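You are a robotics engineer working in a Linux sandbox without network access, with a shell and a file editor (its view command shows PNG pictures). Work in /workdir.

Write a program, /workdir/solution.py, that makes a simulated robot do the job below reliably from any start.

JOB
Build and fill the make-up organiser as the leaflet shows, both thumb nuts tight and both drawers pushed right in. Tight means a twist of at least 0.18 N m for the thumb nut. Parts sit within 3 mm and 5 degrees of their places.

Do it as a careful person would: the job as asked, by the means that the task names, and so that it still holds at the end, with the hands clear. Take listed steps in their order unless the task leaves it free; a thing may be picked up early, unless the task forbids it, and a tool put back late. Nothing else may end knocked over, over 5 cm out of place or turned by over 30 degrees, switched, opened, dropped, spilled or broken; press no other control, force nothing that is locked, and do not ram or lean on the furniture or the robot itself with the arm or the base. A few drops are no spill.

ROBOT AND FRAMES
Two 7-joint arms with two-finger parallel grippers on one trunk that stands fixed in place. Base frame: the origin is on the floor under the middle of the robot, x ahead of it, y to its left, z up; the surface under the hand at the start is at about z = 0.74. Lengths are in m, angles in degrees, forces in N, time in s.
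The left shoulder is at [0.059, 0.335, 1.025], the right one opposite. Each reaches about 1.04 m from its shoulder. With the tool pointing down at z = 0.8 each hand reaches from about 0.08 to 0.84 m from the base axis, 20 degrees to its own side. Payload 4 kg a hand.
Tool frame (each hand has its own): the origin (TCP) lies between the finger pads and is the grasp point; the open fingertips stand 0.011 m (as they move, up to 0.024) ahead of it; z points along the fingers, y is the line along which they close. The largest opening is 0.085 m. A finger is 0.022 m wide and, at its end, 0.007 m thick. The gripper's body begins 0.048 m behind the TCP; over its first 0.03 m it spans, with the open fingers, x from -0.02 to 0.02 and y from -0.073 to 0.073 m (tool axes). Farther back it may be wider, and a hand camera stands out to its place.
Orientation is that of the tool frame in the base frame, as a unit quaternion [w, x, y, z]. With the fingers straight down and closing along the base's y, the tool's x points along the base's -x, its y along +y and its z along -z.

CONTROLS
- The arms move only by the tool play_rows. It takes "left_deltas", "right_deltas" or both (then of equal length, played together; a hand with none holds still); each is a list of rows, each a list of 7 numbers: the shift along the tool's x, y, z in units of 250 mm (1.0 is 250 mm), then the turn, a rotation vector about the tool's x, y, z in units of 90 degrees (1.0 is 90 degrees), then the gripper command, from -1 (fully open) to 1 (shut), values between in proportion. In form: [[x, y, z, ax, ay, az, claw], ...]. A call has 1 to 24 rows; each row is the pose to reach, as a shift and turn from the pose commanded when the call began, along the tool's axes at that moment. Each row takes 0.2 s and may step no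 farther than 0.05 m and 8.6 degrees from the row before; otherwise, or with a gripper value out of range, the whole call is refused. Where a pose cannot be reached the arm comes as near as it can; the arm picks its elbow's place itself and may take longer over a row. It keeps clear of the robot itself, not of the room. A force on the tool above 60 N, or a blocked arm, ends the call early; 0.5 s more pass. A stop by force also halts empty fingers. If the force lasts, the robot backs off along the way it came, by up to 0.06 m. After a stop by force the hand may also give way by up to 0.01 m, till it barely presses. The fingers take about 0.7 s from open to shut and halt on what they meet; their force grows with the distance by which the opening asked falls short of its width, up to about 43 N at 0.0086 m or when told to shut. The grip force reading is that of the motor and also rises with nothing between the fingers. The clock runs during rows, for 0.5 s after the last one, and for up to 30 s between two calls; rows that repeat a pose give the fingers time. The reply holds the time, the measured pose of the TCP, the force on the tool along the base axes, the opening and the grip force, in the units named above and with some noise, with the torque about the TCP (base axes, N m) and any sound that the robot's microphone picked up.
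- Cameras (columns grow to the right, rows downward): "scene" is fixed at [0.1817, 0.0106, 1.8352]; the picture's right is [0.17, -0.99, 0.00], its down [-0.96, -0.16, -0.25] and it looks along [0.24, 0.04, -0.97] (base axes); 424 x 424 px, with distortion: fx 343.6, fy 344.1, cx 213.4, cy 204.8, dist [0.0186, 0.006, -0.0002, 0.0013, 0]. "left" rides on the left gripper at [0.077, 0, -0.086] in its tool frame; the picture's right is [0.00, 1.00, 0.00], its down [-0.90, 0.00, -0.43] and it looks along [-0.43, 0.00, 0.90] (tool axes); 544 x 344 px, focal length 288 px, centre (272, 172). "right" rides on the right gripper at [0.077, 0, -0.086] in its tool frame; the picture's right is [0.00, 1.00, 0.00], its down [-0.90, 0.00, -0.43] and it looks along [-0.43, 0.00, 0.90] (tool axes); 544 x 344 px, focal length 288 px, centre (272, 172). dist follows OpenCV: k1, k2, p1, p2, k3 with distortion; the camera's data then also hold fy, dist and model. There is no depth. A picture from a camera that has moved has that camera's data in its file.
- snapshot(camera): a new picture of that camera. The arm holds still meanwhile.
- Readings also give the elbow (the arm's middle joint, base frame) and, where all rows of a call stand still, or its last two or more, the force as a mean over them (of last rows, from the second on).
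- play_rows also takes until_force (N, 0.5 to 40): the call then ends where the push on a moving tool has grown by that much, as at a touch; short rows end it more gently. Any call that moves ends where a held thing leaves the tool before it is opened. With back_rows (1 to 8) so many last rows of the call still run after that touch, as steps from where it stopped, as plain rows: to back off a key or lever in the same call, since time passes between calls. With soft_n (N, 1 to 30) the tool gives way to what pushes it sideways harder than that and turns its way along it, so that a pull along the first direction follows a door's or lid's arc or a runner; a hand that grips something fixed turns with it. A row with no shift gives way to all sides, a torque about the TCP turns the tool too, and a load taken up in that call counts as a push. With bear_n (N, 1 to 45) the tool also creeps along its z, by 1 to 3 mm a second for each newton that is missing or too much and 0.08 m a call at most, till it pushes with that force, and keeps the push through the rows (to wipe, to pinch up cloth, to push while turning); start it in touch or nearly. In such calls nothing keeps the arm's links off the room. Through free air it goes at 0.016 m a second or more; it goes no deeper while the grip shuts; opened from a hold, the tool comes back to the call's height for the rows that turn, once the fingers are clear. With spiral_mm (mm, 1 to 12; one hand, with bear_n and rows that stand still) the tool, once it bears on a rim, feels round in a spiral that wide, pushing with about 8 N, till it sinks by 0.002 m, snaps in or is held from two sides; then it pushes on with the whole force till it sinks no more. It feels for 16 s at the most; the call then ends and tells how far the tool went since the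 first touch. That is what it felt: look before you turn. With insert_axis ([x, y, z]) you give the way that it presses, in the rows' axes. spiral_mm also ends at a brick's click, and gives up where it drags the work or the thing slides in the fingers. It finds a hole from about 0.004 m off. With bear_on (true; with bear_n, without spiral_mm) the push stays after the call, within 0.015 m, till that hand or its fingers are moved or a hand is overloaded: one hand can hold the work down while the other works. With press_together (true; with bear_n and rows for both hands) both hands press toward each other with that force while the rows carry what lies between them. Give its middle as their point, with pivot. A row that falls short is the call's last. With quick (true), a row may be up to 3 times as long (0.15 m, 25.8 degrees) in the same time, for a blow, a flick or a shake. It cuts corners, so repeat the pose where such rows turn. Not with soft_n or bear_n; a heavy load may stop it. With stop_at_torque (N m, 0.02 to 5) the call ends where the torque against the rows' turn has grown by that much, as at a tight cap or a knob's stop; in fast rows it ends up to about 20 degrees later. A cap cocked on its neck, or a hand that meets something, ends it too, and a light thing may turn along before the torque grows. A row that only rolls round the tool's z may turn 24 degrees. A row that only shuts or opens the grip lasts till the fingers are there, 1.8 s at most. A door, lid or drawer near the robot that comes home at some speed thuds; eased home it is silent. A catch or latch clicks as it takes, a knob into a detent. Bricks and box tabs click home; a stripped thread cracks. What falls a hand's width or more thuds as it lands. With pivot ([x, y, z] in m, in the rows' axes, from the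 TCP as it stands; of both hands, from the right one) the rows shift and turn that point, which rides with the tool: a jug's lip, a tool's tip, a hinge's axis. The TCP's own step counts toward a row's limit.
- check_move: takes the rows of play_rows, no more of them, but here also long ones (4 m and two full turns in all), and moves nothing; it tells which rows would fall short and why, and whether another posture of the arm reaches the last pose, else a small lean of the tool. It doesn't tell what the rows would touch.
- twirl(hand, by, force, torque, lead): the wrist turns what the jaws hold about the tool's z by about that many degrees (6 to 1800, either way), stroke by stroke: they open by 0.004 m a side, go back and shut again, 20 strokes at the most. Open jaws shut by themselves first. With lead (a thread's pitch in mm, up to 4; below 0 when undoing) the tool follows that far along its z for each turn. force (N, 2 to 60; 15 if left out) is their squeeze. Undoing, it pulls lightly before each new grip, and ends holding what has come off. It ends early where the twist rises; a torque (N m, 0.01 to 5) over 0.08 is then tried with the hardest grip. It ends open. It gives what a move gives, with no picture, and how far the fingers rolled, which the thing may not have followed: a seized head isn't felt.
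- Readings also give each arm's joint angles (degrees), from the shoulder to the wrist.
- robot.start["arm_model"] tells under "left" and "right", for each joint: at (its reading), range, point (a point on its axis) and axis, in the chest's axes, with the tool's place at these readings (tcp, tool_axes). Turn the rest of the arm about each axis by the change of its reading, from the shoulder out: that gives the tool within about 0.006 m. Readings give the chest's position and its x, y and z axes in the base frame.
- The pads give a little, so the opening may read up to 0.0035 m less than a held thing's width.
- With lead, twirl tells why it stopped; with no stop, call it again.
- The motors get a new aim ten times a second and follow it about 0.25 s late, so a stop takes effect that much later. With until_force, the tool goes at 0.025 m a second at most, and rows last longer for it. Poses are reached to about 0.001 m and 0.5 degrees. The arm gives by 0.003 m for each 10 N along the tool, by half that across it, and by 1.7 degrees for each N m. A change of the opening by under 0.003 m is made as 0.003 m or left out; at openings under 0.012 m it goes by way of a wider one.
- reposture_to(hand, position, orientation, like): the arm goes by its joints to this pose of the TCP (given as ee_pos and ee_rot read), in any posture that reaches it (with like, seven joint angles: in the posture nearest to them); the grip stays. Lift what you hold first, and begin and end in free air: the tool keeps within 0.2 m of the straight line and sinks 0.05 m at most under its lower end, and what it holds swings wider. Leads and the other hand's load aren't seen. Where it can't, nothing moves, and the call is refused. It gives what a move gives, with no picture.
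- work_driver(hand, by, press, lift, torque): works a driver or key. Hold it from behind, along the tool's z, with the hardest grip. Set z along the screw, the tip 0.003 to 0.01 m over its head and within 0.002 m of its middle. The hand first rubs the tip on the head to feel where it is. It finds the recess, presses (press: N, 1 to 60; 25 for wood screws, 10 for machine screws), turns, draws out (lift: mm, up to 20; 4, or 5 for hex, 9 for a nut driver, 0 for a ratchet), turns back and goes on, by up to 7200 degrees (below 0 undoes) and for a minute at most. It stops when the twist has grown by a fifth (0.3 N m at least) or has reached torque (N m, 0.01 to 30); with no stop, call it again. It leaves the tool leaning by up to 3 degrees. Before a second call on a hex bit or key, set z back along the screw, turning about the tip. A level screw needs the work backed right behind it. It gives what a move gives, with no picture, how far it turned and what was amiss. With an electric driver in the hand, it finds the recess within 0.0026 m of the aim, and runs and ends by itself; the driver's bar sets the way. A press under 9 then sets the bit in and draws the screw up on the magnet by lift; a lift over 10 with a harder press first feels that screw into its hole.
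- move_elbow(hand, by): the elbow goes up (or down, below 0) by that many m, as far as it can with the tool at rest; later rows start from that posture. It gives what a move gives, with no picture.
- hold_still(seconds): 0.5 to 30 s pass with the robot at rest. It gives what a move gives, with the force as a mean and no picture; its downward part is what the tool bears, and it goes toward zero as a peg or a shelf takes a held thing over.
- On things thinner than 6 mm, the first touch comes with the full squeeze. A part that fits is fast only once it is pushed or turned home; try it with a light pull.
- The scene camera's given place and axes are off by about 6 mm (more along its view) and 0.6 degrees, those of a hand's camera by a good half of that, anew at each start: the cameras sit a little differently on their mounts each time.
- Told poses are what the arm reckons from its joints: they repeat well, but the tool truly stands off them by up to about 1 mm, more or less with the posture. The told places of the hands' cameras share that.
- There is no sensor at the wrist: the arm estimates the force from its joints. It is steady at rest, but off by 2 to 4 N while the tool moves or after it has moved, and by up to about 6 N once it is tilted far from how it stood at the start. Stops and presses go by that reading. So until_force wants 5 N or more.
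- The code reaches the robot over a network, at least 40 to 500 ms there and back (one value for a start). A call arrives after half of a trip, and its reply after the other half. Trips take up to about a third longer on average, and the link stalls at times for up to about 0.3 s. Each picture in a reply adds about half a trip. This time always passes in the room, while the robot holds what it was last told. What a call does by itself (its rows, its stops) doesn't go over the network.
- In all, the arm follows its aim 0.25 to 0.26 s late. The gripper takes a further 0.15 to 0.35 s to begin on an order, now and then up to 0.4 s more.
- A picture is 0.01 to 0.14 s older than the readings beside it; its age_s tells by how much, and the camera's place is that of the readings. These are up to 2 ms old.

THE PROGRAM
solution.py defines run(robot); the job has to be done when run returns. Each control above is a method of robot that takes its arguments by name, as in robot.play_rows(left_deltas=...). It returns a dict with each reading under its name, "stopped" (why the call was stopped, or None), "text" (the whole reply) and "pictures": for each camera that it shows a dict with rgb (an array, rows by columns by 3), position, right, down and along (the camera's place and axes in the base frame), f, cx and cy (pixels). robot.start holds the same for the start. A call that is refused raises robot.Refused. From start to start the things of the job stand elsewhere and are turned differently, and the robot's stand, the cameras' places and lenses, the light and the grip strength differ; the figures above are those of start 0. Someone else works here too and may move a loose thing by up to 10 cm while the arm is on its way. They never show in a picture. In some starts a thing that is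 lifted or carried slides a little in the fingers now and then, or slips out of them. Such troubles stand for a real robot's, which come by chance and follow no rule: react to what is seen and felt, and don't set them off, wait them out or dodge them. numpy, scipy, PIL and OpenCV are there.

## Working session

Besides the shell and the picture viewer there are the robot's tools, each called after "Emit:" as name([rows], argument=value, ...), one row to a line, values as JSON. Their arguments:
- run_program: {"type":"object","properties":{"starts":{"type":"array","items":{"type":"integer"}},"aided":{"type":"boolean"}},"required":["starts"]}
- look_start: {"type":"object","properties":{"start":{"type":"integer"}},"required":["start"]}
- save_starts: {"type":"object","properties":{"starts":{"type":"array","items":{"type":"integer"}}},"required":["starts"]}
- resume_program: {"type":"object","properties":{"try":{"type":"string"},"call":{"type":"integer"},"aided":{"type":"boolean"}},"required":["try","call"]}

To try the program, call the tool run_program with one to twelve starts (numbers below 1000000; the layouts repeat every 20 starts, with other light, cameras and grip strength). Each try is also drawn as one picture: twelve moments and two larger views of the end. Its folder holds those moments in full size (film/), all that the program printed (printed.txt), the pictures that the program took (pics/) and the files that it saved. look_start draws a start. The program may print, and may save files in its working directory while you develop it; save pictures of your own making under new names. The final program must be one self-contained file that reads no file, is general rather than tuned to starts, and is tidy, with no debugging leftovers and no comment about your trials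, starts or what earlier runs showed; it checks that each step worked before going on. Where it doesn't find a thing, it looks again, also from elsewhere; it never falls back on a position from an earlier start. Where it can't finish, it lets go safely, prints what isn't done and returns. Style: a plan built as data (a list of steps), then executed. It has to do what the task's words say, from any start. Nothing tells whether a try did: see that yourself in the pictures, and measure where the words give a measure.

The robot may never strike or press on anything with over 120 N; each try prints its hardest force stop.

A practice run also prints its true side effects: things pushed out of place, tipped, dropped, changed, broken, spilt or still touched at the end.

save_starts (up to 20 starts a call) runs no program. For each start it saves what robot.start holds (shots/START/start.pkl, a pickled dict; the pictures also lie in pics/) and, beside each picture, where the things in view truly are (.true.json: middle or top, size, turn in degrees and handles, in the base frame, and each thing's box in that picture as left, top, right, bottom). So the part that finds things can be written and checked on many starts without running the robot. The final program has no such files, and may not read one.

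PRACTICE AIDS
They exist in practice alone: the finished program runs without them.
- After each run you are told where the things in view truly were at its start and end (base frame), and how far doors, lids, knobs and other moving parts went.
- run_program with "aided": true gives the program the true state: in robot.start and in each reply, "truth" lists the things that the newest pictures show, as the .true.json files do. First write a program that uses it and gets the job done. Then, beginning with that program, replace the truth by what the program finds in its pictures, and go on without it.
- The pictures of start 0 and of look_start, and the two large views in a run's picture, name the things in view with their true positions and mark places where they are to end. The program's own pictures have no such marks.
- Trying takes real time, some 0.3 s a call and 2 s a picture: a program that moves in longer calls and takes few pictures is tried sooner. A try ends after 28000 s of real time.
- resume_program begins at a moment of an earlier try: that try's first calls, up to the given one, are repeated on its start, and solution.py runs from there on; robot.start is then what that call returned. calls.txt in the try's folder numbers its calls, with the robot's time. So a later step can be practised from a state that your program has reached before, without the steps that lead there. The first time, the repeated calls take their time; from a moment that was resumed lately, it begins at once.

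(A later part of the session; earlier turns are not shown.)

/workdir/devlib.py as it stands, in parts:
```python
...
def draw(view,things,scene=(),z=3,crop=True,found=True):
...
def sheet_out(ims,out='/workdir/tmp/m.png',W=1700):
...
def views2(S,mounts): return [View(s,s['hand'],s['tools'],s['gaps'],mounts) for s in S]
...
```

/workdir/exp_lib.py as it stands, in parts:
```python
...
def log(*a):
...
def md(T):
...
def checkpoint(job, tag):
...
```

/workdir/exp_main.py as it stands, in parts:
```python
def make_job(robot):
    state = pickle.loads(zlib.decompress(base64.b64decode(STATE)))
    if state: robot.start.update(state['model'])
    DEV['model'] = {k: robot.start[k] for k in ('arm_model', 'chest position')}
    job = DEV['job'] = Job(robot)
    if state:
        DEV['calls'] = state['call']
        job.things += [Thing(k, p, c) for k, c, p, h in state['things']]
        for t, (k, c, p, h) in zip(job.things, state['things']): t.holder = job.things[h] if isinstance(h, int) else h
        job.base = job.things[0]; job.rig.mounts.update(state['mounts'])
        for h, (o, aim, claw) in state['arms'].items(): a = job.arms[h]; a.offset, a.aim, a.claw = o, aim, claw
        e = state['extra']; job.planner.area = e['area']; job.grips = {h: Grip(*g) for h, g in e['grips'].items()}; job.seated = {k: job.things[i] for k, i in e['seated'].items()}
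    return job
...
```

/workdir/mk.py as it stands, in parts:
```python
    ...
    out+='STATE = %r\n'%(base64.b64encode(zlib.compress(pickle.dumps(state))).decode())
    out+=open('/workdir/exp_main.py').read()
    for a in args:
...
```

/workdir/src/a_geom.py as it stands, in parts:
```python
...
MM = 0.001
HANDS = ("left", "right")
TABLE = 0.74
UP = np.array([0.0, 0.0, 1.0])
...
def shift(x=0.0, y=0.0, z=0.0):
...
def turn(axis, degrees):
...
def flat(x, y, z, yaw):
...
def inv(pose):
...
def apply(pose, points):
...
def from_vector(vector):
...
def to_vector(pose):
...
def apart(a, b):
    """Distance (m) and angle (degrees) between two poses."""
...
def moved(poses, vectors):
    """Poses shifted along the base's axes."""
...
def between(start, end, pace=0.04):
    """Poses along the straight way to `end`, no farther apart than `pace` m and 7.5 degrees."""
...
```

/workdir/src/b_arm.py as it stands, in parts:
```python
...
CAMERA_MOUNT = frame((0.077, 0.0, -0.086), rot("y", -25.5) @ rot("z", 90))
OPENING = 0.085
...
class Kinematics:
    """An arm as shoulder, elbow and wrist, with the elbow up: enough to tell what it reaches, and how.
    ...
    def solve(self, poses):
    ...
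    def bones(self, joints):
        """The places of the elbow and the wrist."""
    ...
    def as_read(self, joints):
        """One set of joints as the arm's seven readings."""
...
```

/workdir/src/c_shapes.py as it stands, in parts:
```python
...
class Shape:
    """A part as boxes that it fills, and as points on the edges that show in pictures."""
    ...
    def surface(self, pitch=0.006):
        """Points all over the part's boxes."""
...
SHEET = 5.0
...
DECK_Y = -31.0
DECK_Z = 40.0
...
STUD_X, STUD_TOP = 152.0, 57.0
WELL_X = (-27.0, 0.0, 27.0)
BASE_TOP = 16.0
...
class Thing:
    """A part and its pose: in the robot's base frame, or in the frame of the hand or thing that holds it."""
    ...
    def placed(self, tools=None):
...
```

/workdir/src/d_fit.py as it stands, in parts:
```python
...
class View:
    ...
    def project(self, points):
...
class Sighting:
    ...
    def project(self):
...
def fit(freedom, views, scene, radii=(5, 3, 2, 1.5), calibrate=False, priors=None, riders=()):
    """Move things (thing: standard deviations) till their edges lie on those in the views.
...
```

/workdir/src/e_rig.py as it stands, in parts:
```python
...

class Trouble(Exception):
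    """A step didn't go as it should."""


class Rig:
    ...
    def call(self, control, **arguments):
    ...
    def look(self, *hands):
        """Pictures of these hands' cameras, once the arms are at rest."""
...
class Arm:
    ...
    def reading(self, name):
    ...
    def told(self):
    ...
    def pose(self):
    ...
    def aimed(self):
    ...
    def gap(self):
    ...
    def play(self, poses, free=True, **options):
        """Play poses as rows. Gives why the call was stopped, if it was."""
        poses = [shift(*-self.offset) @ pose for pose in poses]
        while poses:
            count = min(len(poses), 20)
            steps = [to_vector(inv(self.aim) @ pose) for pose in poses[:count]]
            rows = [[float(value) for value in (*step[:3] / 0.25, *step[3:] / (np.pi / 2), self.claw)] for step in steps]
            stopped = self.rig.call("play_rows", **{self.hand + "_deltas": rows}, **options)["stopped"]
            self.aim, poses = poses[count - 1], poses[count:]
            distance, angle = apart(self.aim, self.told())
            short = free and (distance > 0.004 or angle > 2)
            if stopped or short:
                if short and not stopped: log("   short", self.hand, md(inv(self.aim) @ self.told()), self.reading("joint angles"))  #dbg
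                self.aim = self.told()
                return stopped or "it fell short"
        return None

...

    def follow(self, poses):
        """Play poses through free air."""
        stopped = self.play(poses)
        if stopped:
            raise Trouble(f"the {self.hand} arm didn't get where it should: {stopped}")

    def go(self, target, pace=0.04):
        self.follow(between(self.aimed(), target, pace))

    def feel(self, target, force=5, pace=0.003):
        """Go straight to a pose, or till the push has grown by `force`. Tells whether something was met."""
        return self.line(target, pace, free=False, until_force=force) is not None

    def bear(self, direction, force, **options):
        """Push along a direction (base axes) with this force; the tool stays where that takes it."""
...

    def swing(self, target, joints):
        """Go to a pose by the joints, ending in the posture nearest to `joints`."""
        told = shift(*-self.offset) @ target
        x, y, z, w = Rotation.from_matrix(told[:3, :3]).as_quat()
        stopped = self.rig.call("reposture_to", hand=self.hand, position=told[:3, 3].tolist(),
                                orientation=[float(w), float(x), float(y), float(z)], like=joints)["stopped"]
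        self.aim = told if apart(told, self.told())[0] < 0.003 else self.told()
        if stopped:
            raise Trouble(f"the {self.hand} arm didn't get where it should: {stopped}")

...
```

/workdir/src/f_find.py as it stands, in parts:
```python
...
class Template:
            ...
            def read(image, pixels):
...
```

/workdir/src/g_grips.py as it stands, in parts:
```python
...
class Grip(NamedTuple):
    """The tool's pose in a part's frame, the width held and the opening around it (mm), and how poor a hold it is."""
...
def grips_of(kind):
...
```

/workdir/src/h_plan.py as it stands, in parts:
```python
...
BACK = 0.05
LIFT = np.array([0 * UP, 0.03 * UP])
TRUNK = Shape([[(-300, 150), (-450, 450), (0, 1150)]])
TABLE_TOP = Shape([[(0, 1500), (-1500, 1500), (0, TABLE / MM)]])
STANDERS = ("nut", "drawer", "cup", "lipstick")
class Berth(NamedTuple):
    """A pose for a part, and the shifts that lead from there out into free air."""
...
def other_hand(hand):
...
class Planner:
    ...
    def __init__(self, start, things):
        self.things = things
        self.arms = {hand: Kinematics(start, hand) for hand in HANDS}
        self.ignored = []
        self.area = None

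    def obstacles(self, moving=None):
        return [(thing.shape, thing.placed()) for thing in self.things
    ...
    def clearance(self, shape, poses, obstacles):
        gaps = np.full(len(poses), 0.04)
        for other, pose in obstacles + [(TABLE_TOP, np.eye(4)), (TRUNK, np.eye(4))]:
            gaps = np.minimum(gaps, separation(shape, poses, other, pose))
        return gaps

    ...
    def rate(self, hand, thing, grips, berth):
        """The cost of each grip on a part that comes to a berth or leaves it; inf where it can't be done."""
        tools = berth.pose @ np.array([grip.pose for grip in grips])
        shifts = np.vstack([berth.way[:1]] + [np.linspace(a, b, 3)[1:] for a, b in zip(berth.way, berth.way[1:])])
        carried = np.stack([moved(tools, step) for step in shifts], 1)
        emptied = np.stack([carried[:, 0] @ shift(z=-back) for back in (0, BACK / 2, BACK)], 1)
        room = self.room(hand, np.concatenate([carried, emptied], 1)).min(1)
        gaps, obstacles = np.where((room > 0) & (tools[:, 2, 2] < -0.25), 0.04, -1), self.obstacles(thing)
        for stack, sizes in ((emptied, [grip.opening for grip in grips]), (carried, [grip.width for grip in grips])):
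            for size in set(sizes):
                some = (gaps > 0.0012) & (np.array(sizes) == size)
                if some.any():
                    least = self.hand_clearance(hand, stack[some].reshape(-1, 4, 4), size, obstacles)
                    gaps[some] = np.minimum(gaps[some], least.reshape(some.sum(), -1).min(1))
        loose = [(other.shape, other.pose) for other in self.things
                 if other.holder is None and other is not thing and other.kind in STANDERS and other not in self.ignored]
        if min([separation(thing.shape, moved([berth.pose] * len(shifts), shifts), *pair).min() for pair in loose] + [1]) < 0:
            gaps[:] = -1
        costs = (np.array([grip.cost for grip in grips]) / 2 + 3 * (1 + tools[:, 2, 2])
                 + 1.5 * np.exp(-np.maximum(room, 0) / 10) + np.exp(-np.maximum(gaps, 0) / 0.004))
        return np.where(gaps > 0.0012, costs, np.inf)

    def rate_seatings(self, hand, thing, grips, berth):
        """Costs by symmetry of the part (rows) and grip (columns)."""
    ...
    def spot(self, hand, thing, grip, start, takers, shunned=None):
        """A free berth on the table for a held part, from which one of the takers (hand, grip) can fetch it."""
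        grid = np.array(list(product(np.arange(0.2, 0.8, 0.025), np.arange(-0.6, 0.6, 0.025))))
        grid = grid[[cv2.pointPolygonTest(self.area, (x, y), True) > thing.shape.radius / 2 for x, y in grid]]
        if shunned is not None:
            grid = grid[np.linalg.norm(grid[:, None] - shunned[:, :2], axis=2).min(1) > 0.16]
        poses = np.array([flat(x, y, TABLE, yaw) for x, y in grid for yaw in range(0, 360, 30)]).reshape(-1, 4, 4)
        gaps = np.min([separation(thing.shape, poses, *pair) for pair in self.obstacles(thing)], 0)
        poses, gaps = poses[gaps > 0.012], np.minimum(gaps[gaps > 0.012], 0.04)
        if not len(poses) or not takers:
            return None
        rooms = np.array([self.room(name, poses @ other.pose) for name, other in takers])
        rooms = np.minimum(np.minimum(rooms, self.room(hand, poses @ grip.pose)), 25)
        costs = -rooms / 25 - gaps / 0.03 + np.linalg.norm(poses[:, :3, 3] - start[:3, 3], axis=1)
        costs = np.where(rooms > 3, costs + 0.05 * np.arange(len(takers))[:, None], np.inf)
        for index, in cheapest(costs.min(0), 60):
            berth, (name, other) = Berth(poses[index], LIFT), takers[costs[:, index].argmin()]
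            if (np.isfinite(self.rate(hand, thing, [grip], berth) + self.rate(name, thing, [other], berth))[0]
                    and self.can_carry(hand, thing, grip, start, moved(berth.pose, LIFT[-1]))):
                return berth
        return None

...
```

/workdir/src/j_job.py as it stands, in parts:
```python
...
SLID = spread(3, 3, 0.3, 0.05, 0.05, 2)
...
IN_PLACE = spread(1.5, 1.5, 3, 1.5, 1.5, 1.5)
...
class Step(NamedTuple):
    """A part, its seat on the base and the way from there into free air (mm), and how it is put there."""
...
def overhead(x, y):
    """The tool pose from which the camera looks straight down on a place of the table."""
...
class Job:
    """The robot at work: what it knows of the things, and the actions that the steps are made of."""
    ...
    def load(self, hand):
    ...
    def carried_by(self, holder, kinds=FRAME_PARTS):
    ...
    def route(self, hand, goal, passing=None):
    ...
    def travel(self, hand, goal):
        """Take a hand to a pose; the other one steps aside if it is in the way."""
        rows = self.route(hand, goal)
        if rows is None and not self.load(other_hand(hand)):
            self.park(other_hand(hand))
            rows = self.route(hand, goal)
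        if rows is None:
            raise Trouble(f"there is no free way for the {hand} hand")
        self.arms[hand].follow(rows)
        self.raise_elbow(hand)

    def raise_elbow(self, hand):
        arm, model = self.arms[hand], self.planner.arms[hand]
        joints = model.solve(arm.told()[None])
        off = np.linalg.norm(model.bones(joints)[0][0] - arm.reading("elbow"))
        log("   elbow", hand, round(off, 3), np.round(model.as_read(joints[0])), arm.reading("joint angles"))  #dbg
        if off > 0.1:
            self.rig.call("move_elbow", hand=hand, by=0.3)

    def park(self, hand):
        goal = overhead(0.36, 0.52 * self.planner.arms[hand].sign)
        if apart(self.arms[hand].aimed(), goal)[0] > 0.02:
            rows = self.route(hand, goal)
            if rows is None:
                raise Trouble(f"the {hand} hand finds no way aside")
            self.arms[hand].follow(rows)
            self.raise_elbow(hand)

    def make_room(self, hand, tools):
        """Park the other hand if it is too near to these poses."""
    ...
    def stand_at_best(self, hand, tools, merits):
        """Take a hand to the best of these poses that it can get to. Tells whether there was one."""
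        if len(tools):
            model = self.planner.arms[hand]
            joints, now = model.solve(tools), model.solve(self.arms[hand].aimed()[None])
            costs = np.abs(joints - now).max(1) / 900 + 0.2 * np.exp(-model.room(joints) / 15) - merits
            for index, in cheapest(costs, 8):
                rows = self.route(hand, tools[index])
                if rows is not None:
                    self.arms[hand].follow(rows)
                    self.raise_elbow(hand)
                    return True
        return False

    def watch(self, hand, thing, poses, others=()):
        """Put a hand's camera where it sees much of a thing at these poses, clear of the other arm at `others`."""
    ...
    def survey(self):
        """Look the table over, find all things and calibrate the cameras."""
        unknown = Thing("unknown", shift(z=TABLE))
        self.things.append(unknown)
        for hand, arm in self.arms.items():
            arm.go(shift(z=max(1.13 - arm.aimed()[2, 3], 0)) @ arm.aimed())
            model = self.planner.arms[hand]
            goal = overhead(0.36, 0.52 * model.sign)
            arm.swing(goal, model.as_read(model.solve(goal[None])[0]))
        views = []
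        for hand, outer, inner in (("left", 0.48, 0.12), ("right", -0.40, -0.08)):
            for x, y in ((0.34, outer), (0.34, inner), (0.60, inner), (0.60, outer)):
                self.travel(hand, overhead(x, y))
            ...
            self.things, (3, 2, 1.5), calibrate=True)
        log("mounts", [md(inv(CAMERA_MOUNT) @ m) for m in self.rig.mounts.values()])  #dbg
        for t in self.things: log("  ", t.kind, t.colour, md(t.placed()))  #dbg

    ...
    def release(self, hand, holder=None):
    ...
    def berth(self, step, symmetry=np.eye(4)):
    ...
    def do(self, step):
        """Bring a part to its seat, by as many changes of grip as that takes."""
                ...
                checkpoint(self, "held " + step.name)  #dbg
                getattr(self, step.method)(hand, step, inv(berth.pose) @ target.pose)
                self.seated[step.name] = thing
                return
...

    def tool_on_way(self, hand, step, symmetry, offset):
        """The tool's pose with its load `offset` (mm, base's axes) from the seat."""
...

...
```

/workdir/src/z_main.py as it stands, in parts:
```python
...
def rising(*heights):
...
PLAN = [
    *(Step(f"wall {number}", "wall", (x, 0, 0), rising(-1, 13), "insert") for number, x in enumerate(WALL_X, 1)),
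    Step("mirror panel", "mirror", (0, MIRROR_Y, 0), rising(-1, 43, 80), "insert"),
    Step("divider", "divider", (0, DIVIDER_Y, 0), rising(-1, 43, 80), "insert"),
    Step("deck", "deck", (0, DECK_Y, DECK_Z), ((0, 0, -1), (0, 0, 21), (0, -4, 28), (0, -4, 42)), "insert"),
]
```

View /workdir/tmp/m.png

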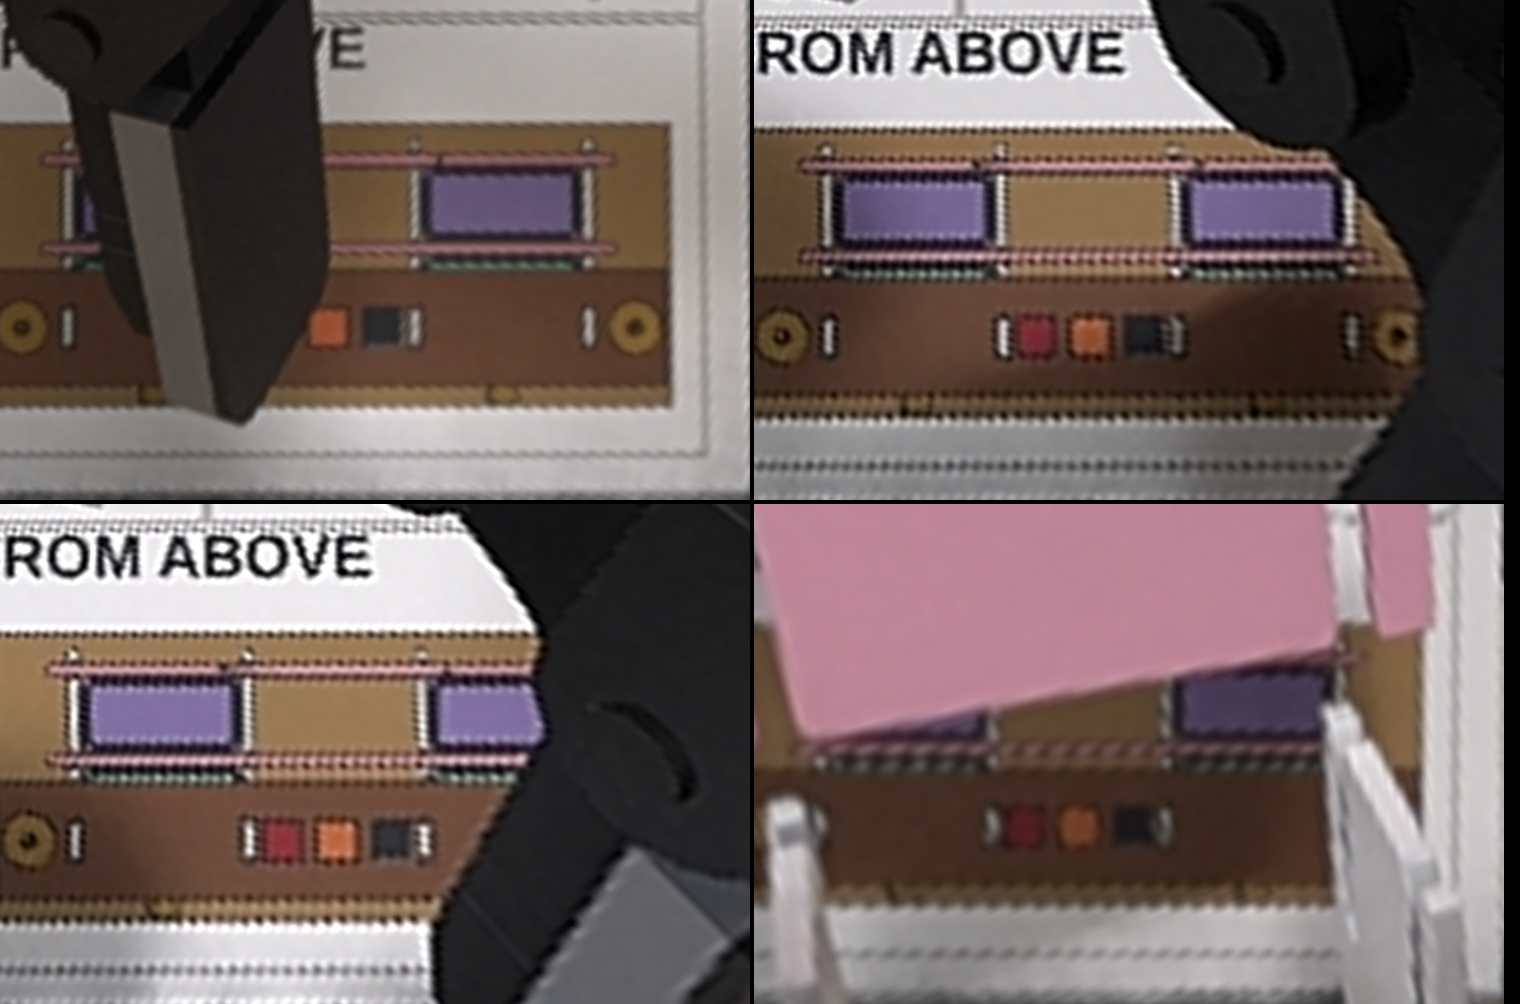

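```bash
cd /workdir; python - <<'E'
p='src/j_job.py'; s=open(p).read()
i=s.index("    def tool_on_way(self")
s=s[:i].rstrip()+"\n"
s=s.replace('''                getattr(self, step.method)(hand, step, inv(berth.pose) @ target.pose)
''','''                getattr(Fitting(self, hand, step, inv(berth.pose) @ target.pose), step.method)()
''')
s=s.replace('''        rows = self.route(hand, goal)
        if rows is None and not self.load(other_hand(hand)):
            self.park(other_hand(hand))
            rows = self.route(hand, goal)
        if rows is None:
            raise Trouble(f"there is no free way for the {hand} hand")
        self.arms[hand].follow(rows)
        self.raise_elbow(hand)
''','''        if not self.try_travel(hand, goal):
            self.park(other_hand(hand))
            if not self.try_travel(hand, goal):
                raise Trouble(f"there is no free way for the {hand} hand")

    def try_travel(self, hand, goal):
        """Take a hand to a pose if there is a free way, planning anew where the arm falls short."""
        for _ in range(3):
            rows = self.route(hand, goal)
            if rows is None:
                return False
            arrived = self.arms[hand].follow(rows)
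            self.raise_elbow(hand)
            if arrived:
                return True
        return False
''')
s=s.replace('''        if apart(self.arms[hand].aimed(), goal)[0] > 0.02:
            rows = self.route(hand, goal)
            if rows is None:
                raise Trouble(f"the {hand} hand finds no way aside")
            self.arms[hand].follow(rows)
            self.raise_elbow(hand)
''','''        if apart(self.arms[hand].aimed(), goal)[0] > 0.02 and not self.try_travel(hand, goal):
            raise Trouble(f"the {hand} hand finds no way aside")
''')
s=s.replace('''                rows = self.route(hand, tools[index])
                if rows is not None:
                    self.arms[hand].follow(rows)
                    self.raise_elbow(hand)
                    return True
''','''                if self.try_travel(hand, tools[index]):
                    return True
''')
s=s.replace("overhead(0.36, 0.52 * self.planner.arms[hand].sign)","overhead(0.42, 0.58 * self.planner.arms[hand].sign)").replace("overhead(0.36, 0.52 * model.sign)","overhead(0.42, 0.58 * model.sign)")
s=s.replace('''        log("   elbow", hand''','''        if off > 0.1: log("   elbow", hand''')
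open(p,'w').write(s)

p='src/e_rig.py'; s=open(p).read()
old=s[s.index("    def follow(self, poses):"):s.index("    def feel(self")]
new='''    def follow(self, poses):
        """Play poses through free air. Tells whether the arm got to the last one."""
        stopped = self.play(poses)
        if stopped not in (None, SHORT):
            raise Trouble(f"the {self.hand} arm was stopped: {stopped}")
        return stopped is None

    def go(self, target, pace=0.04):
        if not any(self.follow(between(self.aimed(), target, pace)) for _ in range(3)):
            raise Trouble(f"the {self.hand} arm didn't get where it should")

'''
s=s.replace(old,new).replace('return stopped or "it fell short"','return stopped or SHORT')
s=s.replace('''class Trouble(Exception):''','''SHORT = "it fell short"


class Trouble(Exception):''')
s=s.replace('''    def swing(self, target, joints):''','''    def twirl(self, degrees, **options):
        """Turn what the jaws hold, stroke by stroke. Gives the reply."""
        reply = self.rig.call("twirl", hand=self.hand, by=degrees, **options)
        self.aim, self.claw = self.told(), 1 - 2 * self.gap() / OPENING
        return reply

    def swing(self, target, joints):''')
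open(p,'w').write(s)

open('src/k_fitting.py','w').write('''

def at(x, y, z):
    return shift(x * MM, y * MM, z * MM)


class Fitting:
    """One hand brings the part that it holds into its seat, while the other hand's camera watches."""

    def __init__(self, job, hand, step, symmetry):
        self.job, self.hand, self.step, self.symmetry = job, hand, step, symmetry
        self.arm, self.thing = job.arms[hand], job.load(hand)
        self.cameras = [hand]

    def seat(self):
        return self.job.base.pose @ at(*self.step.seat)

    def tool(self, away):
        """The tool's pose when the part is `away` from its seat."""
        return self.seat() @ away @ self.symmetry @ inv(self.thing.pose)

    def away(self):
        """Where the part is, as seen from its seat."""
        return inv(self.seat()) @ self.thing.placed(self.job.rig.tools()) @ inv(self.symmetry)

    def height(self, x=0):
        """How many mm the part is above its seat, at this place along it."""
        return apply(self.away(), (x * MM, 0, 0))[2] / MM

    def measure(self):
        self.job.measure(self.hand, self.cameras, True)

    def hover(self):
        """Bring the part to the outer end of its way, and the other hand's camera to where it sees that."""
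        job, other = self.job, other_hand(self.hand)
        tools = [self.tool(at(*offset)) for offset in self.step.way]
        inner, outer = tools[0], tools[-1]
        tools.append(inner @ shift(z=-BACK))
        job.make_room(self.hand, tools)
        job.travel(self.hand, moved(outer, 0.01 * UP))
        if job.watch(other, self.thing, [inner @ self.thing.pose, outer @ self.thing.pose], tools):
            self.cameras = [other, self.hand]

    def advance(self, away, force=5):
        """Set the part on course, then move it on to `away`. Tells whether it met something."""
        goal, now = self.tool(away), self.arm.aimed()
        left = (now - goal)[:3, 3] @ self.seat()[:3, :3]
        left = left * (np.abs(left) == np.abs(left).max())
        first = moved(goal, self.seat()[:3, :3] @ (left - np.clip(left, -0.002, 0.002)))
        rows = np.concatenate([between(now, first, 0.003), between(first, goal, 0.003)])
        stopped = self.arm.play(rows, free=False, until_force=force)
        log("   advance", md(away)[:3], "stopped" if stopped else "", md(self.away()), self.arm.reading("ft_force"))  #dbg
        return stopped is not None

    def lower(self, away, slack=2.2):
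        """Lower the part to `away`; where it lands on a rim, feel for the opening."""
        depth = max(away[2, 3] / MM, 0)
        for yaw in (0, 0, 0.5, -0.5, 1, -1):
            self.measure()
            self.advance(away @ turn("z", yaw * 0.06 / max(self.thing.shape.radius, 0.06)))
            if self.height() < depth + slack:
                return
            stuck = self.height()
            self.arm.bear(-UP, 8, spiral_mm=2)
            log("   spiral", md(self.away()), self.arm.reading("ft_force"))  #dbg
            if self.height() < depth + slack:
                return
            self.arm.go(moved(self.arm.pose(), (0.004 if self.height() > stuck - 2 else 0.001) * UP))
        raise Trouble(f"the {self.step.name} doesn't go in")

    def let_go(self):
        self.job.release(self.hand, self.job.base)
        self.inspect()

    def inspect(self):
        job = self.job
        shares = fit({self.thing: IN_PLACE, job.base: SLID}, job.rig.look(*self.cameras), job.things, (4, 3, 2, 1.5),
                     riders=job.carried_by(job.base))
        log("   inspect", self.step.name, np.round(list(shares.values()), 2), md(self.away()))  #dbg

    def insert(self):
        self.hover()
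        for offset in self.step.way[::-1]:
            if self.height() > offset[2] + 1:
                self.lower(at(*offset))
        self.measure()
        self.let_go()

    def lay(self):
        """Thread the deck onto the stud by the hand, swing its far end onto the other stud, and lower it."""
        end = STUD_X * np.sign((self.symmetry @ inv(self.thing.pose))[0, 3])

        def ends(near, far):
            """The deck with its holes at these (y, z) from their seats."""
            slope_y, slope_z = np.degrees(np.subtract(near, far) / (2 * end))
            return at(end, *near) @ turn("z", slope_y) @ turn("y", -slope_z) @ at(-end, 0, 0)

        self.hover()
        for near, far in (((-4, 42), (-4, 42)), ((-4, 26), (-5, 29)), ((0, 21), (-3, 26))):
            self.measure()
            self.advance(ends(near, far))
        self.measure()
        self.advance(ends((0, 10), (-3, 20)))
        if self.height(end) > 13:
            self.arm.bear(-UP, 8, spiral_mm=2)
            log("   spiral", md(self.away()), self.arm.reading("ft_force"))  #dbg
        for sweep in (3, 4, 5):
            self.measure()
            log("   ends", self.height(end), self.height(-end))  #dbg
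            if self.height(-end) < 14.5:
                break
            self.arm.play([self.tool(ends((0, 9), (y, 16 - sweep))) for y in (-sweep, -sweep / 2, 0, sweep / 2, sweep, sweep, 0, -sweep, -sweep, 0)], free=False)
        self.advance(ends((0, 6), (0, 6)))
        self.measure()
        self.advance(ends((0, -1), (0, -2)))
        self.measure()
        log("   ends", self.height(end), self.height(-end))  #dbg
        self.let_go()

    def screw(self):
        self.hover()
        for offset in self.step.way[:0:-1]:
            self.measure()
            self.advance(at(*offset))
        self.measure()
        checkpoint(self.job, "over stud")  #dbg
        raise Trouble("not yet")

    def slide(self):
        raise Trouble("not yet")
''')
p='src/z_main.py'; s=open(p).read()
s=s.replace('''(0, -4, 28), (0, -4, 42)), "insert"),
''','''(0, -4, 28), (0, -4, 42)), "lay"),
    *(Step(f"thumb nut {number}", "nut", (x, DECK_Y, DECK_Z + SHEET), rising(0, 16, 30), "screw")
      for number, x in enumerate((-STUD_X, STUD_X), 1)),
    *(Step(f"drawer {number}", "drawer", (x, -23.5, 0), ((0, -28, 0.8), (0, -70, 0.8), (0, -70, 25)), "slide")
      for number, x in enumerate((-86, 86), 1)),
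    *(Step(f"cup {number}", "cup", (x, 30, 0), rising(-1, 81), "insert") for number, x in enumerate((-86, 86), 1)),
    *(Step(f"{colour} lipstick", "lipstick", (x, DECK_Y, -BASE_TOP), rising(-1, 20, 67), "insert", colour)
      for colour, x in zip(("red", "orange", "black"), WELL_X)),
''')
open(p,'w').write(s)
E
python mk.py resume=012:265
```

```text
resume at deck
```

Emit:
resume_program(try="012_start0", call=265)

```text
start 0: the program ran to its end; ended at 574 s after 43 calls; force stops 0; side effects: none; picture: runs/014_start0/film.png
truly, at the start (base frame, m): organiser base middle [0.516, 0.152, 0.777], turned -72.0 degrees; stepped wall panel middle [0.53, 0.519, 0.789], turned -92.0 degrees; stepped wall panel middle [0.528, 0.477, 0.789], turned -92.0 degrees; stepped wall panel middle [0.526, 0.435, 0.789], turned -92.0 degrees; stepped wall panel middle [0.525, 0.393, 0.789], turned -92.0 degrees; slotted divider middle [0.401, -0.083, 0.785], turned 174.0 degrees; mirror panel middle [0.397, -0.127, 0.837], turned 174.0 degrees; deck board middle [0.322, 0.13, 0.753], turned -89.0 degrees; small drawer middle [0.305, 0.366, 0.759], turned -179.0 degrees; brush cup middle [0.581, -0.343, 0.789], turned 154.0 degrees; small drawer middle [0.341, 0.492, 0.759], turned -13.0 degrees; brush cup middle [0.682, -0.169, 0.789], turned 88.0 degrees; lipstick middle [0.442, -0.344, 0.781], turned -57.0 degrees; lipstick middle [0.415, -0.219, 0.781], turned -77.0 degrees; lipstick middle [0.485, -0.287, 0.781], turned -112.0 degrees; thumb nut middle [0.292, -0.223, 0.746], turned -7.0 degrees
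truly, at the end (base frame, m): organiser base middle [0.516, 0.152, 0.777], turned -72.0 degrees; stepped wall panel middle [0.555, 0.029, 0.79], turned -72.0 degrees; stepped wall panel middle [0.53, 0.111, 0.79], turned -72.0 degrees; stepped wall panel middle [0.504, 0.193, 0.79], turned -72.0 degrees; stepped wall panel middle [0.478, 0.275, 0.79], turned -72.0 degrees; slotted divider middle [0.523, 0.154, 0.794], turned 107.0 degrees; mirror panel middle [0.565, 0.168, 0.845], turned -73.0 degrees; deck board middle [0.486, 0.143, 0.799], turned -73.0 degrees; small drawer middle [0.305, 0.366, 0.759], turned -179.0 degrees; brush cup middle [0.581, -0.343, 0.789], turned 154.0 degrees; small drawer middle [0.341, 0.492, 0.759], turned -13.0 degrees; brush cup middle [0.682, -0.169, 0.789], turned 88.0 degrees; lipstick middle [0.442, -0.344, 0.781], turned -57.0 degrees; lipstick middle [0.415, -0.219, 0.781], turned -77.0 degrees; lipstick middle [0.485, -0.287, 0.781], turned -112.0 degrees; thumb nut middle [0.292, -0.223, 0.746], turned -7.0 degrees
Trouble('there is no way to bring a nut to its place')
```

```bash
cd /workdir; cat > lg.sh <<'E'
#!/bin/bash
# lg.sh RUN [from-pattern]
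cat runs/$1*/log.txt | sed -n "/${2:-.}/,\$p" | grep -v 'note play_rows .*force on the tool changed' | grep -v 'note move_elbow' | sed -e 's/  */ /g' -e 's/\[ /[/g' | cut -c1-${W:-230}
E
chmod +x lg.sh; ./lg.sh 014 | head -40
```

```text
265| == checkpoint deck clock 508.3 real 101
266| short right [-2.04 -1.43 -3.81 -0.27 0.15 0.17] [-13.1, -1.0, 39.4, 100.8, -21.4, 65.1, 58.8]
271| refit deck 1.0 [0.42 0.37 -0.38 0. 0.01 -0.02]
275| refit deck 1.0 [0.06 0.16 -0.04 -0. -0.01 0. ]
276| grasp left deck err [-0.07 -1.02 0.18 0.1 0.03 -0.15] gap 0.0568 57 [-162.53 0. 16.83 0. 170. 0. ]
279| measure deck ['left'] [1.] held [-0.39 -0.15 0.48 0.39 0.01 0.18] base [0. 0. 0. 0. -0. -0.] 0.0568
279| == checkpoint held deck clock 533.7 real 112
283| measure deck ['left'] [1. 0.87] held [-0.18 -0.18 0.27 0.58 0.07 0.11] base [-0.5 -0.06 -0.58 0. 0.1 -0.19] 0.0568
284| advance [0. -4. 42.] [0.23 -5.18 40.99 0.11 -0.16 0.23] [0.2, -0.3, 0.0]
286| measure deck ['left'] [0.98 0.88] held [-0.24 -0.15 0.27 0.49 0.15 0.19] base [-0.01 0.27 0.03 -0.04 0.05 -0.03] 0.0568
287| advance [0.01 -4.5 27.5 ] [-0.15 -5.52 26.71 -0.32 0.58 0.16] [-0.5, 0.0, 0.2]
289| measure deck ['left'] [0.98 0.91] held [-0.2 -0.14 0.21 0.51 0.19 0.2 ] base [0.28 -0.5 0.92 0.04 -0.04 0.15] 0.0568
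290| advance [0.03 -1.5 23.5 ] [0.54 -1.36 23.13 -0.17 0.98 0.4 ] [-0.1, -0.1, 0.4]
292| measure deck ['left'] [1. 0.94] held [-0.1 -0.25 0.08 0.41 0.25 0.12] base [0.14 0.03 0.41 0.04 -0.02 0.09] 0.0568
293| advance [0.09 -1.5 15. ] [0.37 -1.87 15.02 -0.14 1.91 0.49] [0.0, 0.2, 0.7]
295| measure deck ['left'] [1. 0.9] held [-0.01 -0.23 -0.1 0.38 0.35 0.13] base [-0.1 -0.01 -0.2 0.01 0. -0.06] 0.0568
295| ends 9.85461437725174 19.411437892486592
298| measure deck ['left'] [0.92 0.89] held [-0.38 -0.1 0.45 0.46 0.11 0.17] base [0.11 -0.28 -0.09 0.01 -0.01 0.16] 0.0568
298| ends 8.094255660577165 13.254947313726483
299| advance [0. 0. 6.] [-0.13 0.52 6.02 -0.15 0.08 -0.42] [0.0, -0.2, 0.9]
301| measure deck ['left'] [0.94 0.9 ] held [-0.55 -0.01 0.72 0.57 -0.01 0.23] base [-0.01 -0.37 -0.09 -0.02 -0. 0.11] 0.0568
302| advance [0. 0. -1.5] stopped [0.01 0.09 4.78 -0.03 0.03 -0.29] [-0.2, 0.3, 1.8]
304| measure deck ['left'] [0.96 0.9 ] held [-0.77 0.09 1.02 0.66 -0.14 0.34] base [-0.04 0.45 0.1 0. -0.01 -0.16] 0.0568
304| ends 4.763728568704762 5.727281037468456
308| inspect deck [0.73 0.84] [-3.06 -0.02 2.3 -0.56 0.17 -0.11]
308| == checkpoint thumb nut 1 clock 573.3 real 134
308| Traceback (most recent call last):
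 File "solution.py", line 1889, in run
 try: script(job)
 ~~~~~~^^^^^
 File "solution.py", line 1885, in script
 checkpoint(job, step.name); job.do(step)
 ~~~~~~^^^^^^
 File "solution.py", line 1656, in do
 raise Trouble(f"there is no way to bring a {step.kind} to its place")
<run_path>.Trouble: there is no way to bring a nut to its place
```

```bash
cd /workdir; cat > dry.py <<'E'
"""dry.py N...  kinematic dry run of the plan on layout N (tmp/worldN.pkl);  dry.py RUN:CALL from a checkpoint"""
import glob,pickle,sys,time,traceback
for f in sorted(glob.glob('/workdir/src/*.py')): exec(compile(open(f).read(),f,'exec'),globals())
np.set_printoptions(precision=2,suppress=True,linewidth=180)
DEV={}; VERB='-v' in sys.argv; OUT=[]
def log(*a):
    if VERB: print(*a)
def md(T): v=to_vector(T); return np.round(np.r_[v[:3]*1000,np.degrees(v[3:])],1)
def called(*a): pass
def pictured(*a): pass
def checkpoint(job,tag): log('==',tag)
def fit(freedom,*a,**k): return {t:1.0 for t in freedom}
class Fake:
    class Refused(Exception): pass
    def __init__(s,model,tools):
        s.model=model; s.tools=dict(tools); s.gap={h:.085 for h in HANDS}; s.width={h:0 for h in HANDS}; s.kin={h:Kinematics(model,h) for h in HANDS}; s.rows=0
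        s.start={**model,**s.read()}
    def read(s):
        r={'stopped':None,'text':'','clock':s.rows*.2}
        for h in HANDS:
            T=s.tools[h]; x,y,z,w=Rotation.from_matrix(T[:3,:3]).as_quat(); j=s.kin[h].solve(T[None])
            r.update({h+'_ee_pos':T[:3,3].copy(),h+'_ee_rot':[w,x,y,z],h+'_finger_gap':s.gap[h],h+'_joint angles':s.kin[h].as_read(j[0]),h+'_elbow':s.kin[h].bones(j)[0][0],h+'_ft_force':[0,0,0],h+'_wrist_torque':[0,0,0],h+'_finger_force':0})
        return r
    def play_rows(s,**k):
        for h in HANDS:
            if h+'_deltas' in k:
                R=np.array(k[h+'_deltas']); s.rows+=len(R)+3
                P=[np.eye(4)]+[from_vector(np.r_[r[:3]*.25,r[3:6]*np.pi/2]) for r in R]
                for a,b in zip(P,P[1:]):
                    d,an=apart(a,b)
                    if d>.05 or an>8.6 and not (d<.005 and an<24): raise s.Refused('step %.3f %.1f'%(d,an))
                s.tools[h]=s.tools[h]@P[-1]; s.gap[h]=max((1-R[-1,6])/2*.085,s.width[h])
                if R[-1,6]<1: s.width[h]=0
        return s.read()
    def hold_still(s,**k): s.rows+=3; return s.read()
    def move_elbow(s,**k): return s.read()
    def twirl(s,hand,**k): s.gap[hand]=.035; return s.read()
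    def snapshot(s,camera):
        C=s.tools[camera]@CAMERA_MOUNT; s.rows+=2
        return {'pictures':{camera:dict(rgb=np.zeros((8,8,3)),f=288,cx=272,cy=172,position=C[:3,3],right=C[:3,0],down=C[:3,1],along=C[:3,2])}}
def note(x): OUT.append(x); log('##',x)
def spy(cls,name,fn):
    old=getattr(cls,name)
    def new(self,*a,**k):
        return fn(old,self,*a,**k)
    setattr(cls,name,new)
def _grasp(old,self,hand,thing,grip,*a,**k):
    self.rig.robot.width[hand]=grip.width*MM; note(hand[0].upper()+thing.kind[:2]); return old(self,hand,thing,grip,*a,**k)
def _watch(old,self,*a,**k):
    r=old(self,*a,**k)
    if not r: note('(blind)')
    return r
spy(Job,'grasp',_grasp); spy(Job,'watch',_watch)
spy(Job,'hand_over',lambda old,self,*a:(note('(over)'),old(self,*a))[1]); spy(Job,'set_down',lambda old,self,*a:(note('(down)'),old(self,*a))[1])
if os.path.exists('/workdir/dry_patch.py') if (os:=__import__('os')) else 0: exec(open('/workdir/dry_patch.py').read())
MODEL=pickle.load(open('/workdir/shots/0/start.pkl','rb')); MODEL={k:MODEL[k] for k in ('arm_model','chest position')}
def from_state(run,call):
    st=pickle.load(open(glob.glob(f'/workdir/runs/{run}*')[0]+'/states.pkl','rb'))[int(call)]
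    job=Job(Fake(st['model'],{h:shift(*o)@aim for h,(o,aim,c) in st['arms'].items()}))
    job.things+=[Thing(k,p,c) for k,c,p,h in st['things']]
    for t,(k,c,p,h) in zip(job.things,st['things']): t.holder=job.things[h] if isinstance(h,int) else h
    job.base=job.things[0]; e=st['extra']; job.planner.area=e['area']; job.grips={h:Grip(*g) for h,g in e['grips'].items()}; job.seated={k:job.things[i] for k,i in e['seated'].items()}
    for h in HANDS:
        if job.load(h): job.rig.robot.width[h]=job.rig.robot.gap[h]=job.grips[h].width*MM; job.arms[h].claw=1
    job.rig.call('hold_still'); return job
def from_layout(n):
    job=Job(Fake(MODEL,{h:overhead(.42,.58*(1 if h=='left' else -1)) for h in HANDS})); rack=None
    for k,c,p in pickle.load(open(f'/workdir/tmp/world{n}.pkl','rb')):
        t=Thing(k,p,c); job.things.append(t)
        if 'rack' in k: rack=t
        if k in('wall','mirror','divider'): t.holder,t.pose=rack,inv(rack.pose)@p
        if k=='deck': job.things.append(Thing('deck rest',p@shift(z=-.011)))
    job.base=job.things[0]; job.planner.area=cv2.convexHull(np.array([t.placed()[:2,3] for t in job.things],np.float32)); return job
if __name__=='__main__':
    for a in sys.argv[1:]:
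        if a[0]=='-': continue
        job=from_state(*a.split(':')) if ':' in a else from_layout(int(a)); OUT.clear(); t0=time.time()
        for step in PLAN:
            if step.name in job.seated: continue
            try: job.do(step)
            except Trouble as e:
                note('!!%s: %s'%(step.name,e))
                if VERB: traceback.print_exc()
                t=next((t for t in job.things if t.holder in HANDS),None) or next(t for t in job.things if t.kind==step.kind and t.holder is not job.base and step.colour in (None,t.colour))
                t.holder,t.pose=job.base,at(*step.seat); job.seated[step.name]=t
                for h in HANDS: job.rig.robot.tools[h]=job.arms[h].aim=overhead(.42,.58*(1 if h=='left' else -1))
                job.rig.call('hold_still')
        print(a,' '.join(OUT),'%.0fs/%.0fs'%(time.time()-t0,job.rig.robot.rows*.2),flush=True)
E
cat > t20.py <<'E'
from dry import *
job=from_state('014',308); P=job.planner; step=PLAN[7]; b=job.berth(step); G=grips_of('nut'); print(len(G))
nuts=[t for t in job.things if t.kind=='nut']
for h in HANDS:
    print(h,[np.isfinite(P.rate(h,t,G,Berth(t.placed(),LIFT))).sum() for t in nuts],np.isfinite(P.rate_seatings(h,nuts[0],G,b)).sum(),[md(t.pose) for t in nuts])
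job=from_state('014',279); P=job.planner
old=P.viewpoints
def vp(*a):
    r=old(*a); print('viewpoints',len(r),len(old(*a[:4]))); return r
P.viewpoints=vp
spy(Job,'try_travel',lambda old,self,h,g:(r:=old(self,h,g),print('travel',h,md(g),r))[0])
job.do(PLAN[6])
E
OMP_NUM_THREADS=1 python t20.py
```

```text
24
left [np.int64(22), np.int64(21)] 0 [array([ 292.6, -223.8,  738.6,    0. ,    0. , -148.8]), array([ 350.3, -269.5,  738.5,    0. ,    0. , -123.2])]
right [np.int64(0), np.int64(21)] 0 [array([ 292.6, -223.8,  738.6,    0. ,    0. , -148.8]), array([ 350.3, -269.5,  738.5,    0. ,    0. , -123.2])]
travel left [ 532.   -14.9  863.1 -140.4  102.7   13.2] True
viewpoints 0 175
```

```bash
cd /workdir; python - <<'E'
p='src/h_plan.py'; s=open(p).read()
s=s.replace("TABLE_TOP = Shape([[(0, 1500), (-1500, 1500), (0, TABLE / MM)]])","TABLE_TOP = Shape([[(0, 1500), (-1500, 1500), (-700, 0)]])")
s=s.replace("        self.area = None\n","        self.area = None\n        self.level = TABLE\n")
s=s.replace("[(TABLE_TOP, np.eye(4)), (TRUNK, np.eye(4))]","[(TABLE_TOP, shift(z=self.level)), (TRUNK, np.eye(4))]")
s=s.replace("flat(x, y, TABLE, yaw) for x, y in grid","flat(x, y, self.level, yaw) for x, y in grid")
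s=s.replace("""/ 2 + 3 * (1 + tools[:, 2, 2])
""","""/ 2 + 3 * (1 + tools[:, 2, 2]) - 1.5 * self.arms[hand].sign * tools[:, 1, 3]
""")
open(p,'w').write(s)
p='src/j_job.py'; s=open(p).read()
s=s.replace('''        log("mounts",''','''        self.planner.level = self.base.pose[2, 3] - BASE_TOP * MM
        log("mounts",''')
open(p,'w').write(s)
p='src/d_fit.py'; s=open(p).read()
s+='''

def best_fit(thing, poses, freedom, views, scene, radii=(4, 3, 2, 1.5)):
    """Fit a thing from each of these poses and keep the best outcome. Gives its share of edges found."""
    outcomes = []
    for thing.pose in poses:
        outcomes.append((fit({thing: freedom}, views, scene, radii)[thing], thing.pose))
    share, thing.pose = max(outcomes, key=lambda outcome: outcome[0])
    return share
'''
open(p,'w').write(s)
p='src/k_fitting.py'; s=open(p).read()
old=s[s.index("    def inspect(self):"):s.index("    def insert(self):")]
new='''    def inspect(self):
        job, thing, views = self.job, self.thing, self.job.rig.look(*self.cameras)
        home = at(*self.step.seat) @ self.symmetry
        fit({job.base: SLID}, views, job.things, (4, 3, 2, 1.5), riders=[rider for rider in job.carried_by(job.base) if rider is not thing])
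        share = best_fit(thing, [home, thing.pose], IN_PLACE, views, job.things)
        log("   inspect", self.step.name, round(share, 2), md(self.away()))  #dbg
        thing.pose = home

'''
s=s.replace(old,new)
open(p,'w').write(s)
p='exp_main.py'; s=open(p).read()
s=s.replace("job.base = job.things[0];","job.base = job.things[0]; job.planner.level = job.base.pose[2, 3] - .016;")
open(p,'w').write(s)
p='dry.py'; s=open(p).read()
s=s.replace("job.base=job.things[0];","job.base=job.things[0]; job.planner.level=job.base.pose[2,3]-.016;")
open(p,'w').write(s)
E
cat > x6.py <<'E'
def screw(self):
    self.hover(); arm=self.arm
    for offset in self.step.way[:0:-1]:
        self.measure(); self.advance(at(*offset))
    self.measure(); checkpoint(self.job,'over stud')
    self.advance(at(0,0,5)); self.measure()
    def st(tag): log(tag,md(self.away()),arm.reading('ft_force'),arm.reading('wrist_torque'),arm.reading('finger_gap'),arm.reading('joint angles')[6], self.job.rig.readings['clock'])
    st('touch')
    for k in range(3):
        r=arm.twirl(360,lead=1.0,torque=0.25); st('twirl'); self.job.rig.look(*self.cameras)
    for k in range(3):
        r=arm.twirl(1800,lead=1.0,torque=0.25); st('twirl'); self.job.rig.look(*self.cameras)
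        if self.height()<1: break
    self.let_go()
Fitting.screw=screw
def script(job):
    job.seated['deck'].pose=at(*PLAN[6].seat)
    job.do(PLAN[7]); checkpoint(job,'end')
E
python mk.py x6.py resume=014:308
```

```text
resume at thumb nut 1
```

Emit:
resume_program(try="014_start0", call=308)

```text
start 0: the program ran to its end; ended at 786 s after 51 calls; force stops 0; side effects: none; picture: runs/015_start0/film.png
truly, at the start (base frame, m): organiser base middle [0.516, 0.152, 0.777], turned -72.0 degrees; stepped wall panel middle [0.53, 0.519, 0.789], turned -92.0 degrees; stepped wall panel middle [0.528, 0.477, 0.789], turned -92.0 degrees; stepped wall panel middle [0.526, 0.435, 0.789], turned -92.0 degrees; stepped wall panel middle [0.525, 0.393, 0.789], turned -92.0 degrees; slotted divider middle [0.401, -0.083, 0.785], turned 174.0 degrees; mirror panel middle [0.397, -0.127, 0.837], turned 174.0 degrees; deck board middle [0.322, 0.13, 0.753], turned -89.0 degrees; small drawer middle [0.305, 0.366, 0.759], turned -179.0 degrees; brush cup middle [0.581, -0.343, 0.789], turned 154.0 degrees; small drawer middle [0.341, 0.492, 0.759], turned -13.0 degrees; brush cup middle [0.682, -0.169, 0.789], turned 88.0 degrees; lipstick middle [0.442, -0.344, 0.781], turned -57.0 degrees; lipstick middle [0.415, -0.219, 0.781], turned -77.0 degrees; lipstick middle [0.485, -0.287, 0.781], turned -112.0 degrees; thumb nut middle [0.292, -0.223, 0.746], turned -7.0 degrees
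truly, at the end (base frame, m): organiser base middle [0.516, 0.152, 0.777], turned -72.0 degrees; stepped wall panel middle [0.555, 0.029, 0.79], turned -72.0 degrees; stepped wall panel middle [0.53, 0.111, 0.79], turned -72.0 degrees; stepped wall panel middle [0.504, 0.193, 0.79], turned -72.0 degrees; stepped wall panel middle [0.478, 0.275, 0.79], turned -72.0 degrees; slotted divider middle [0.523, 0.154, 0.793], turned 107.0 degrees; mirror panel middle [0.565, 0.168, 0.845], turned -72.0 degrees; deck board middle [0.486, 0.142, 0.799], turned -72.0 degrees; small drawer middle [0.305, 0.366, 0.759], turned -179.0 degrees; brush cup middle [0.581, -0.343, 0.789], turned 154.0 degrees; small drawer middle [0.341, 0.492, 0.759], turned -13.0 degrees; brush cup middle [0.682, -0.169, 0.789], turned 88.0 degrees; lipstick middle [0.442, -0.344, 0.781], turned -57.0 degrees; lipstick middle [0.415, -0.219, 0.781], turned -77.0 degrees; thumb nut middle [0.44, 0.288, 0.809], turned 66.0 degrees; thumb nut middle [0.35, -0.268, 0.746], turned -3.0 degrees
```

```bash
cd /workdir; W=400 ./lg.sh 015 | head -50
```

```text
312| refit nut 0.96 [0.68 0.25 -0.04 0. 0. -0. ]
316| refit nut 0.83 [0.42 -0.06 -0.07 -0. 0. 0. ]
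317| grasp left nut err [-0.64 0.3 0.51 -0.03 -0.35 0.13] gap 0.0257 26 [0. 0. 26.83 166.3 68.88 0. ]
320| measure nut ['left'] [0.82] held [-1.03 0.16 0.82 -0.19 -0.2 -0.01] base [0. 0. 0. 0. -0. 0.] 0.0257
320| == checkpoint held thumb nut 1 clock 592.6 real 36
326| measure nut ['right', 'left'] [0.78 0.79] held [-1.78 -0.27 0.79 0.24 0.34 0.02] base [1.07 1.03 -0.43 0.01 -0.18 0.23] 0.0257
327| advance [0. 0. 30.] [-0.07 -1. 28.88 -0.03 -0.03 0.27] [-0.3, -0.1, -0.1]
330| measure nut ['right', 'left'] [0.74 0.78] held [-1.83 -0.33 0.88 0.45 0.37 0.02] base [-0.07 -0.11 0.01 -0.01 -0.09 -0.03] 0.0257
331| advance [0. 0. 16.] [-0.37 -0.62 14.53 0.14 -0.27 0.3 ] [0.1, 0.0, -0.2]
334| measure nut ['right', 'left'] [0.89 0.75] held [-1.56 -0.46 0.59 0.89 0.56 0.03] base [-0.11 0.17 0.51 -0.04 -0.03 0.05] 0.0257
334| == checkpoint over stud clock 616.5 real 49
335| advance [0. 0. 5.] stopped [-0.18 -0.3 6.06 -0.01 -0.09 0.25] [0.9, 0.4, 0.7]
338| measure nut ['right', 'left'] [0.86 0.76] held [-1.91 -0.55 0.73 1.26 0.65 0.04] base [0.26 -0.66 -0.04 0.01 -0.04 -0.04] 0.0257
338| touch [-0.66 0.23 5.97 0.34 0.06 0.28] [0.7, 0.3, 0.1] [0.02, -0.1, -0.13] 0.0257 45.7 621.4
339| note twirl left None ['fingers rolled: 360.0', 'strokes: 3']
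339| twirl [1.44 -0.47 4.37 -0.26 -3.81 -179.68] [-0.4, 0.0, -0.2] [0.02, -0.03, 0.0] 0.0383 170.9 645.4
343| note twirl left None ['fingers rolled: 360.0', 'strokes: 3']
343| twirl [2.09 -0.91 2.64 -0.49 -4.09 -179.78] [-0.4, -1.0, -0.4] [0.28, -0.1, -0.05] 0.0376 168.7 680.6
347| note twirl left None ['fingers rolled: 360.0', 'strokes: 3']
347| twirl [1.52 -0.74 1.33 -0.82 -3.36 -179.79] [0.2, 0.3, -0.1] [0.18, 0.1, 0.08] 0.0376 167.4 715.3
351| note twirl left None ['fingers rolled: 720.0', 'strokes: 5']
351| twirl [1.56 -0.61 -0.13 -1.36 -2.01 -179.95] [-0.1, -0.2, 0.1] [0.09, -0.12, -0.03] 0.0376 165.8 778.2
359| inspect thumb nut 1 0.96 [-0.18 -0.3 0.97 0.51 -0.35 0. ]
359| == checkpoint end clock 785.1 real 154
```

```bash
cd /workdir; cat > vw.py <<'E'
"""vw.py RUN call[:kind[:zoom[:pad]]]...  overlay of the model (as it was at the NEXT look, or that look with suffix b) on pictures"""
from devlib import *
S=load(sys.argv[1]); ims=[]
def world(s):
    th=[Thing(k,p,c) for k,c,p,h in s['things']]
    for t,(k,c,p,h) in zip(th,s['things']): t.holder=th[h] if isinstance(h,int) else h
    return th
for a in sys.argv[2:]:
    f=a.split(':'); before=f[0].endswith('b'); c=int(f[0].rstrip('b')); i=min(range(len(S)),key=lambda i:abs(S[i]['call']-c)); s=S[i]
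    nxt=next((x for x in S[i:] if x['call']>s['call']+1),s); th=world(s if before else nxt); v=views2([s],s['mounts'])[0]
    kind=f[1] if len(f)>1 else ''; z=int(f[2]) if len(f)>2 else 1; pad=int(f[3]) if len(f)>3 else 30
    sel=[t for t in th if t.kind==kind]
    if sel:
        sel=[min(sel,key=lambda t:min(np.linalg.norm(t.placed(v.tools)[:3,3]-v.tools[h][:3,3]) for h in HANDS))]
        px=v.project(apply(sel[0].placed(v.tools),sel[0].shape.surface(.01))); lo=np.maximum(px.min(0)-pad,0).astype(int)*z; hi=np.maximum(px.max(0)+pad,5).astype(int)*z
    im=draw(v,[t for t in th if len(t.shape.points) and (t in sel or t.kind=='base' or t.holder is th[0] or not kind)] if kind!='raw' else [],th,z=z,crop=False)[::-1,::-1]
    if sel: im=im[lo[1]:hi[1],lo[0]:hi[0]]
    ims.append(im)
sheet_out(ims,W=max(1100,min(1660,sum(i.shape[1]+4 for i in ims))))
E
python vw.py 015 333:nut:4 334:nut:4 320:nut:4 358b:nut:4 359b:nut:4
```

```text
(no output)
```

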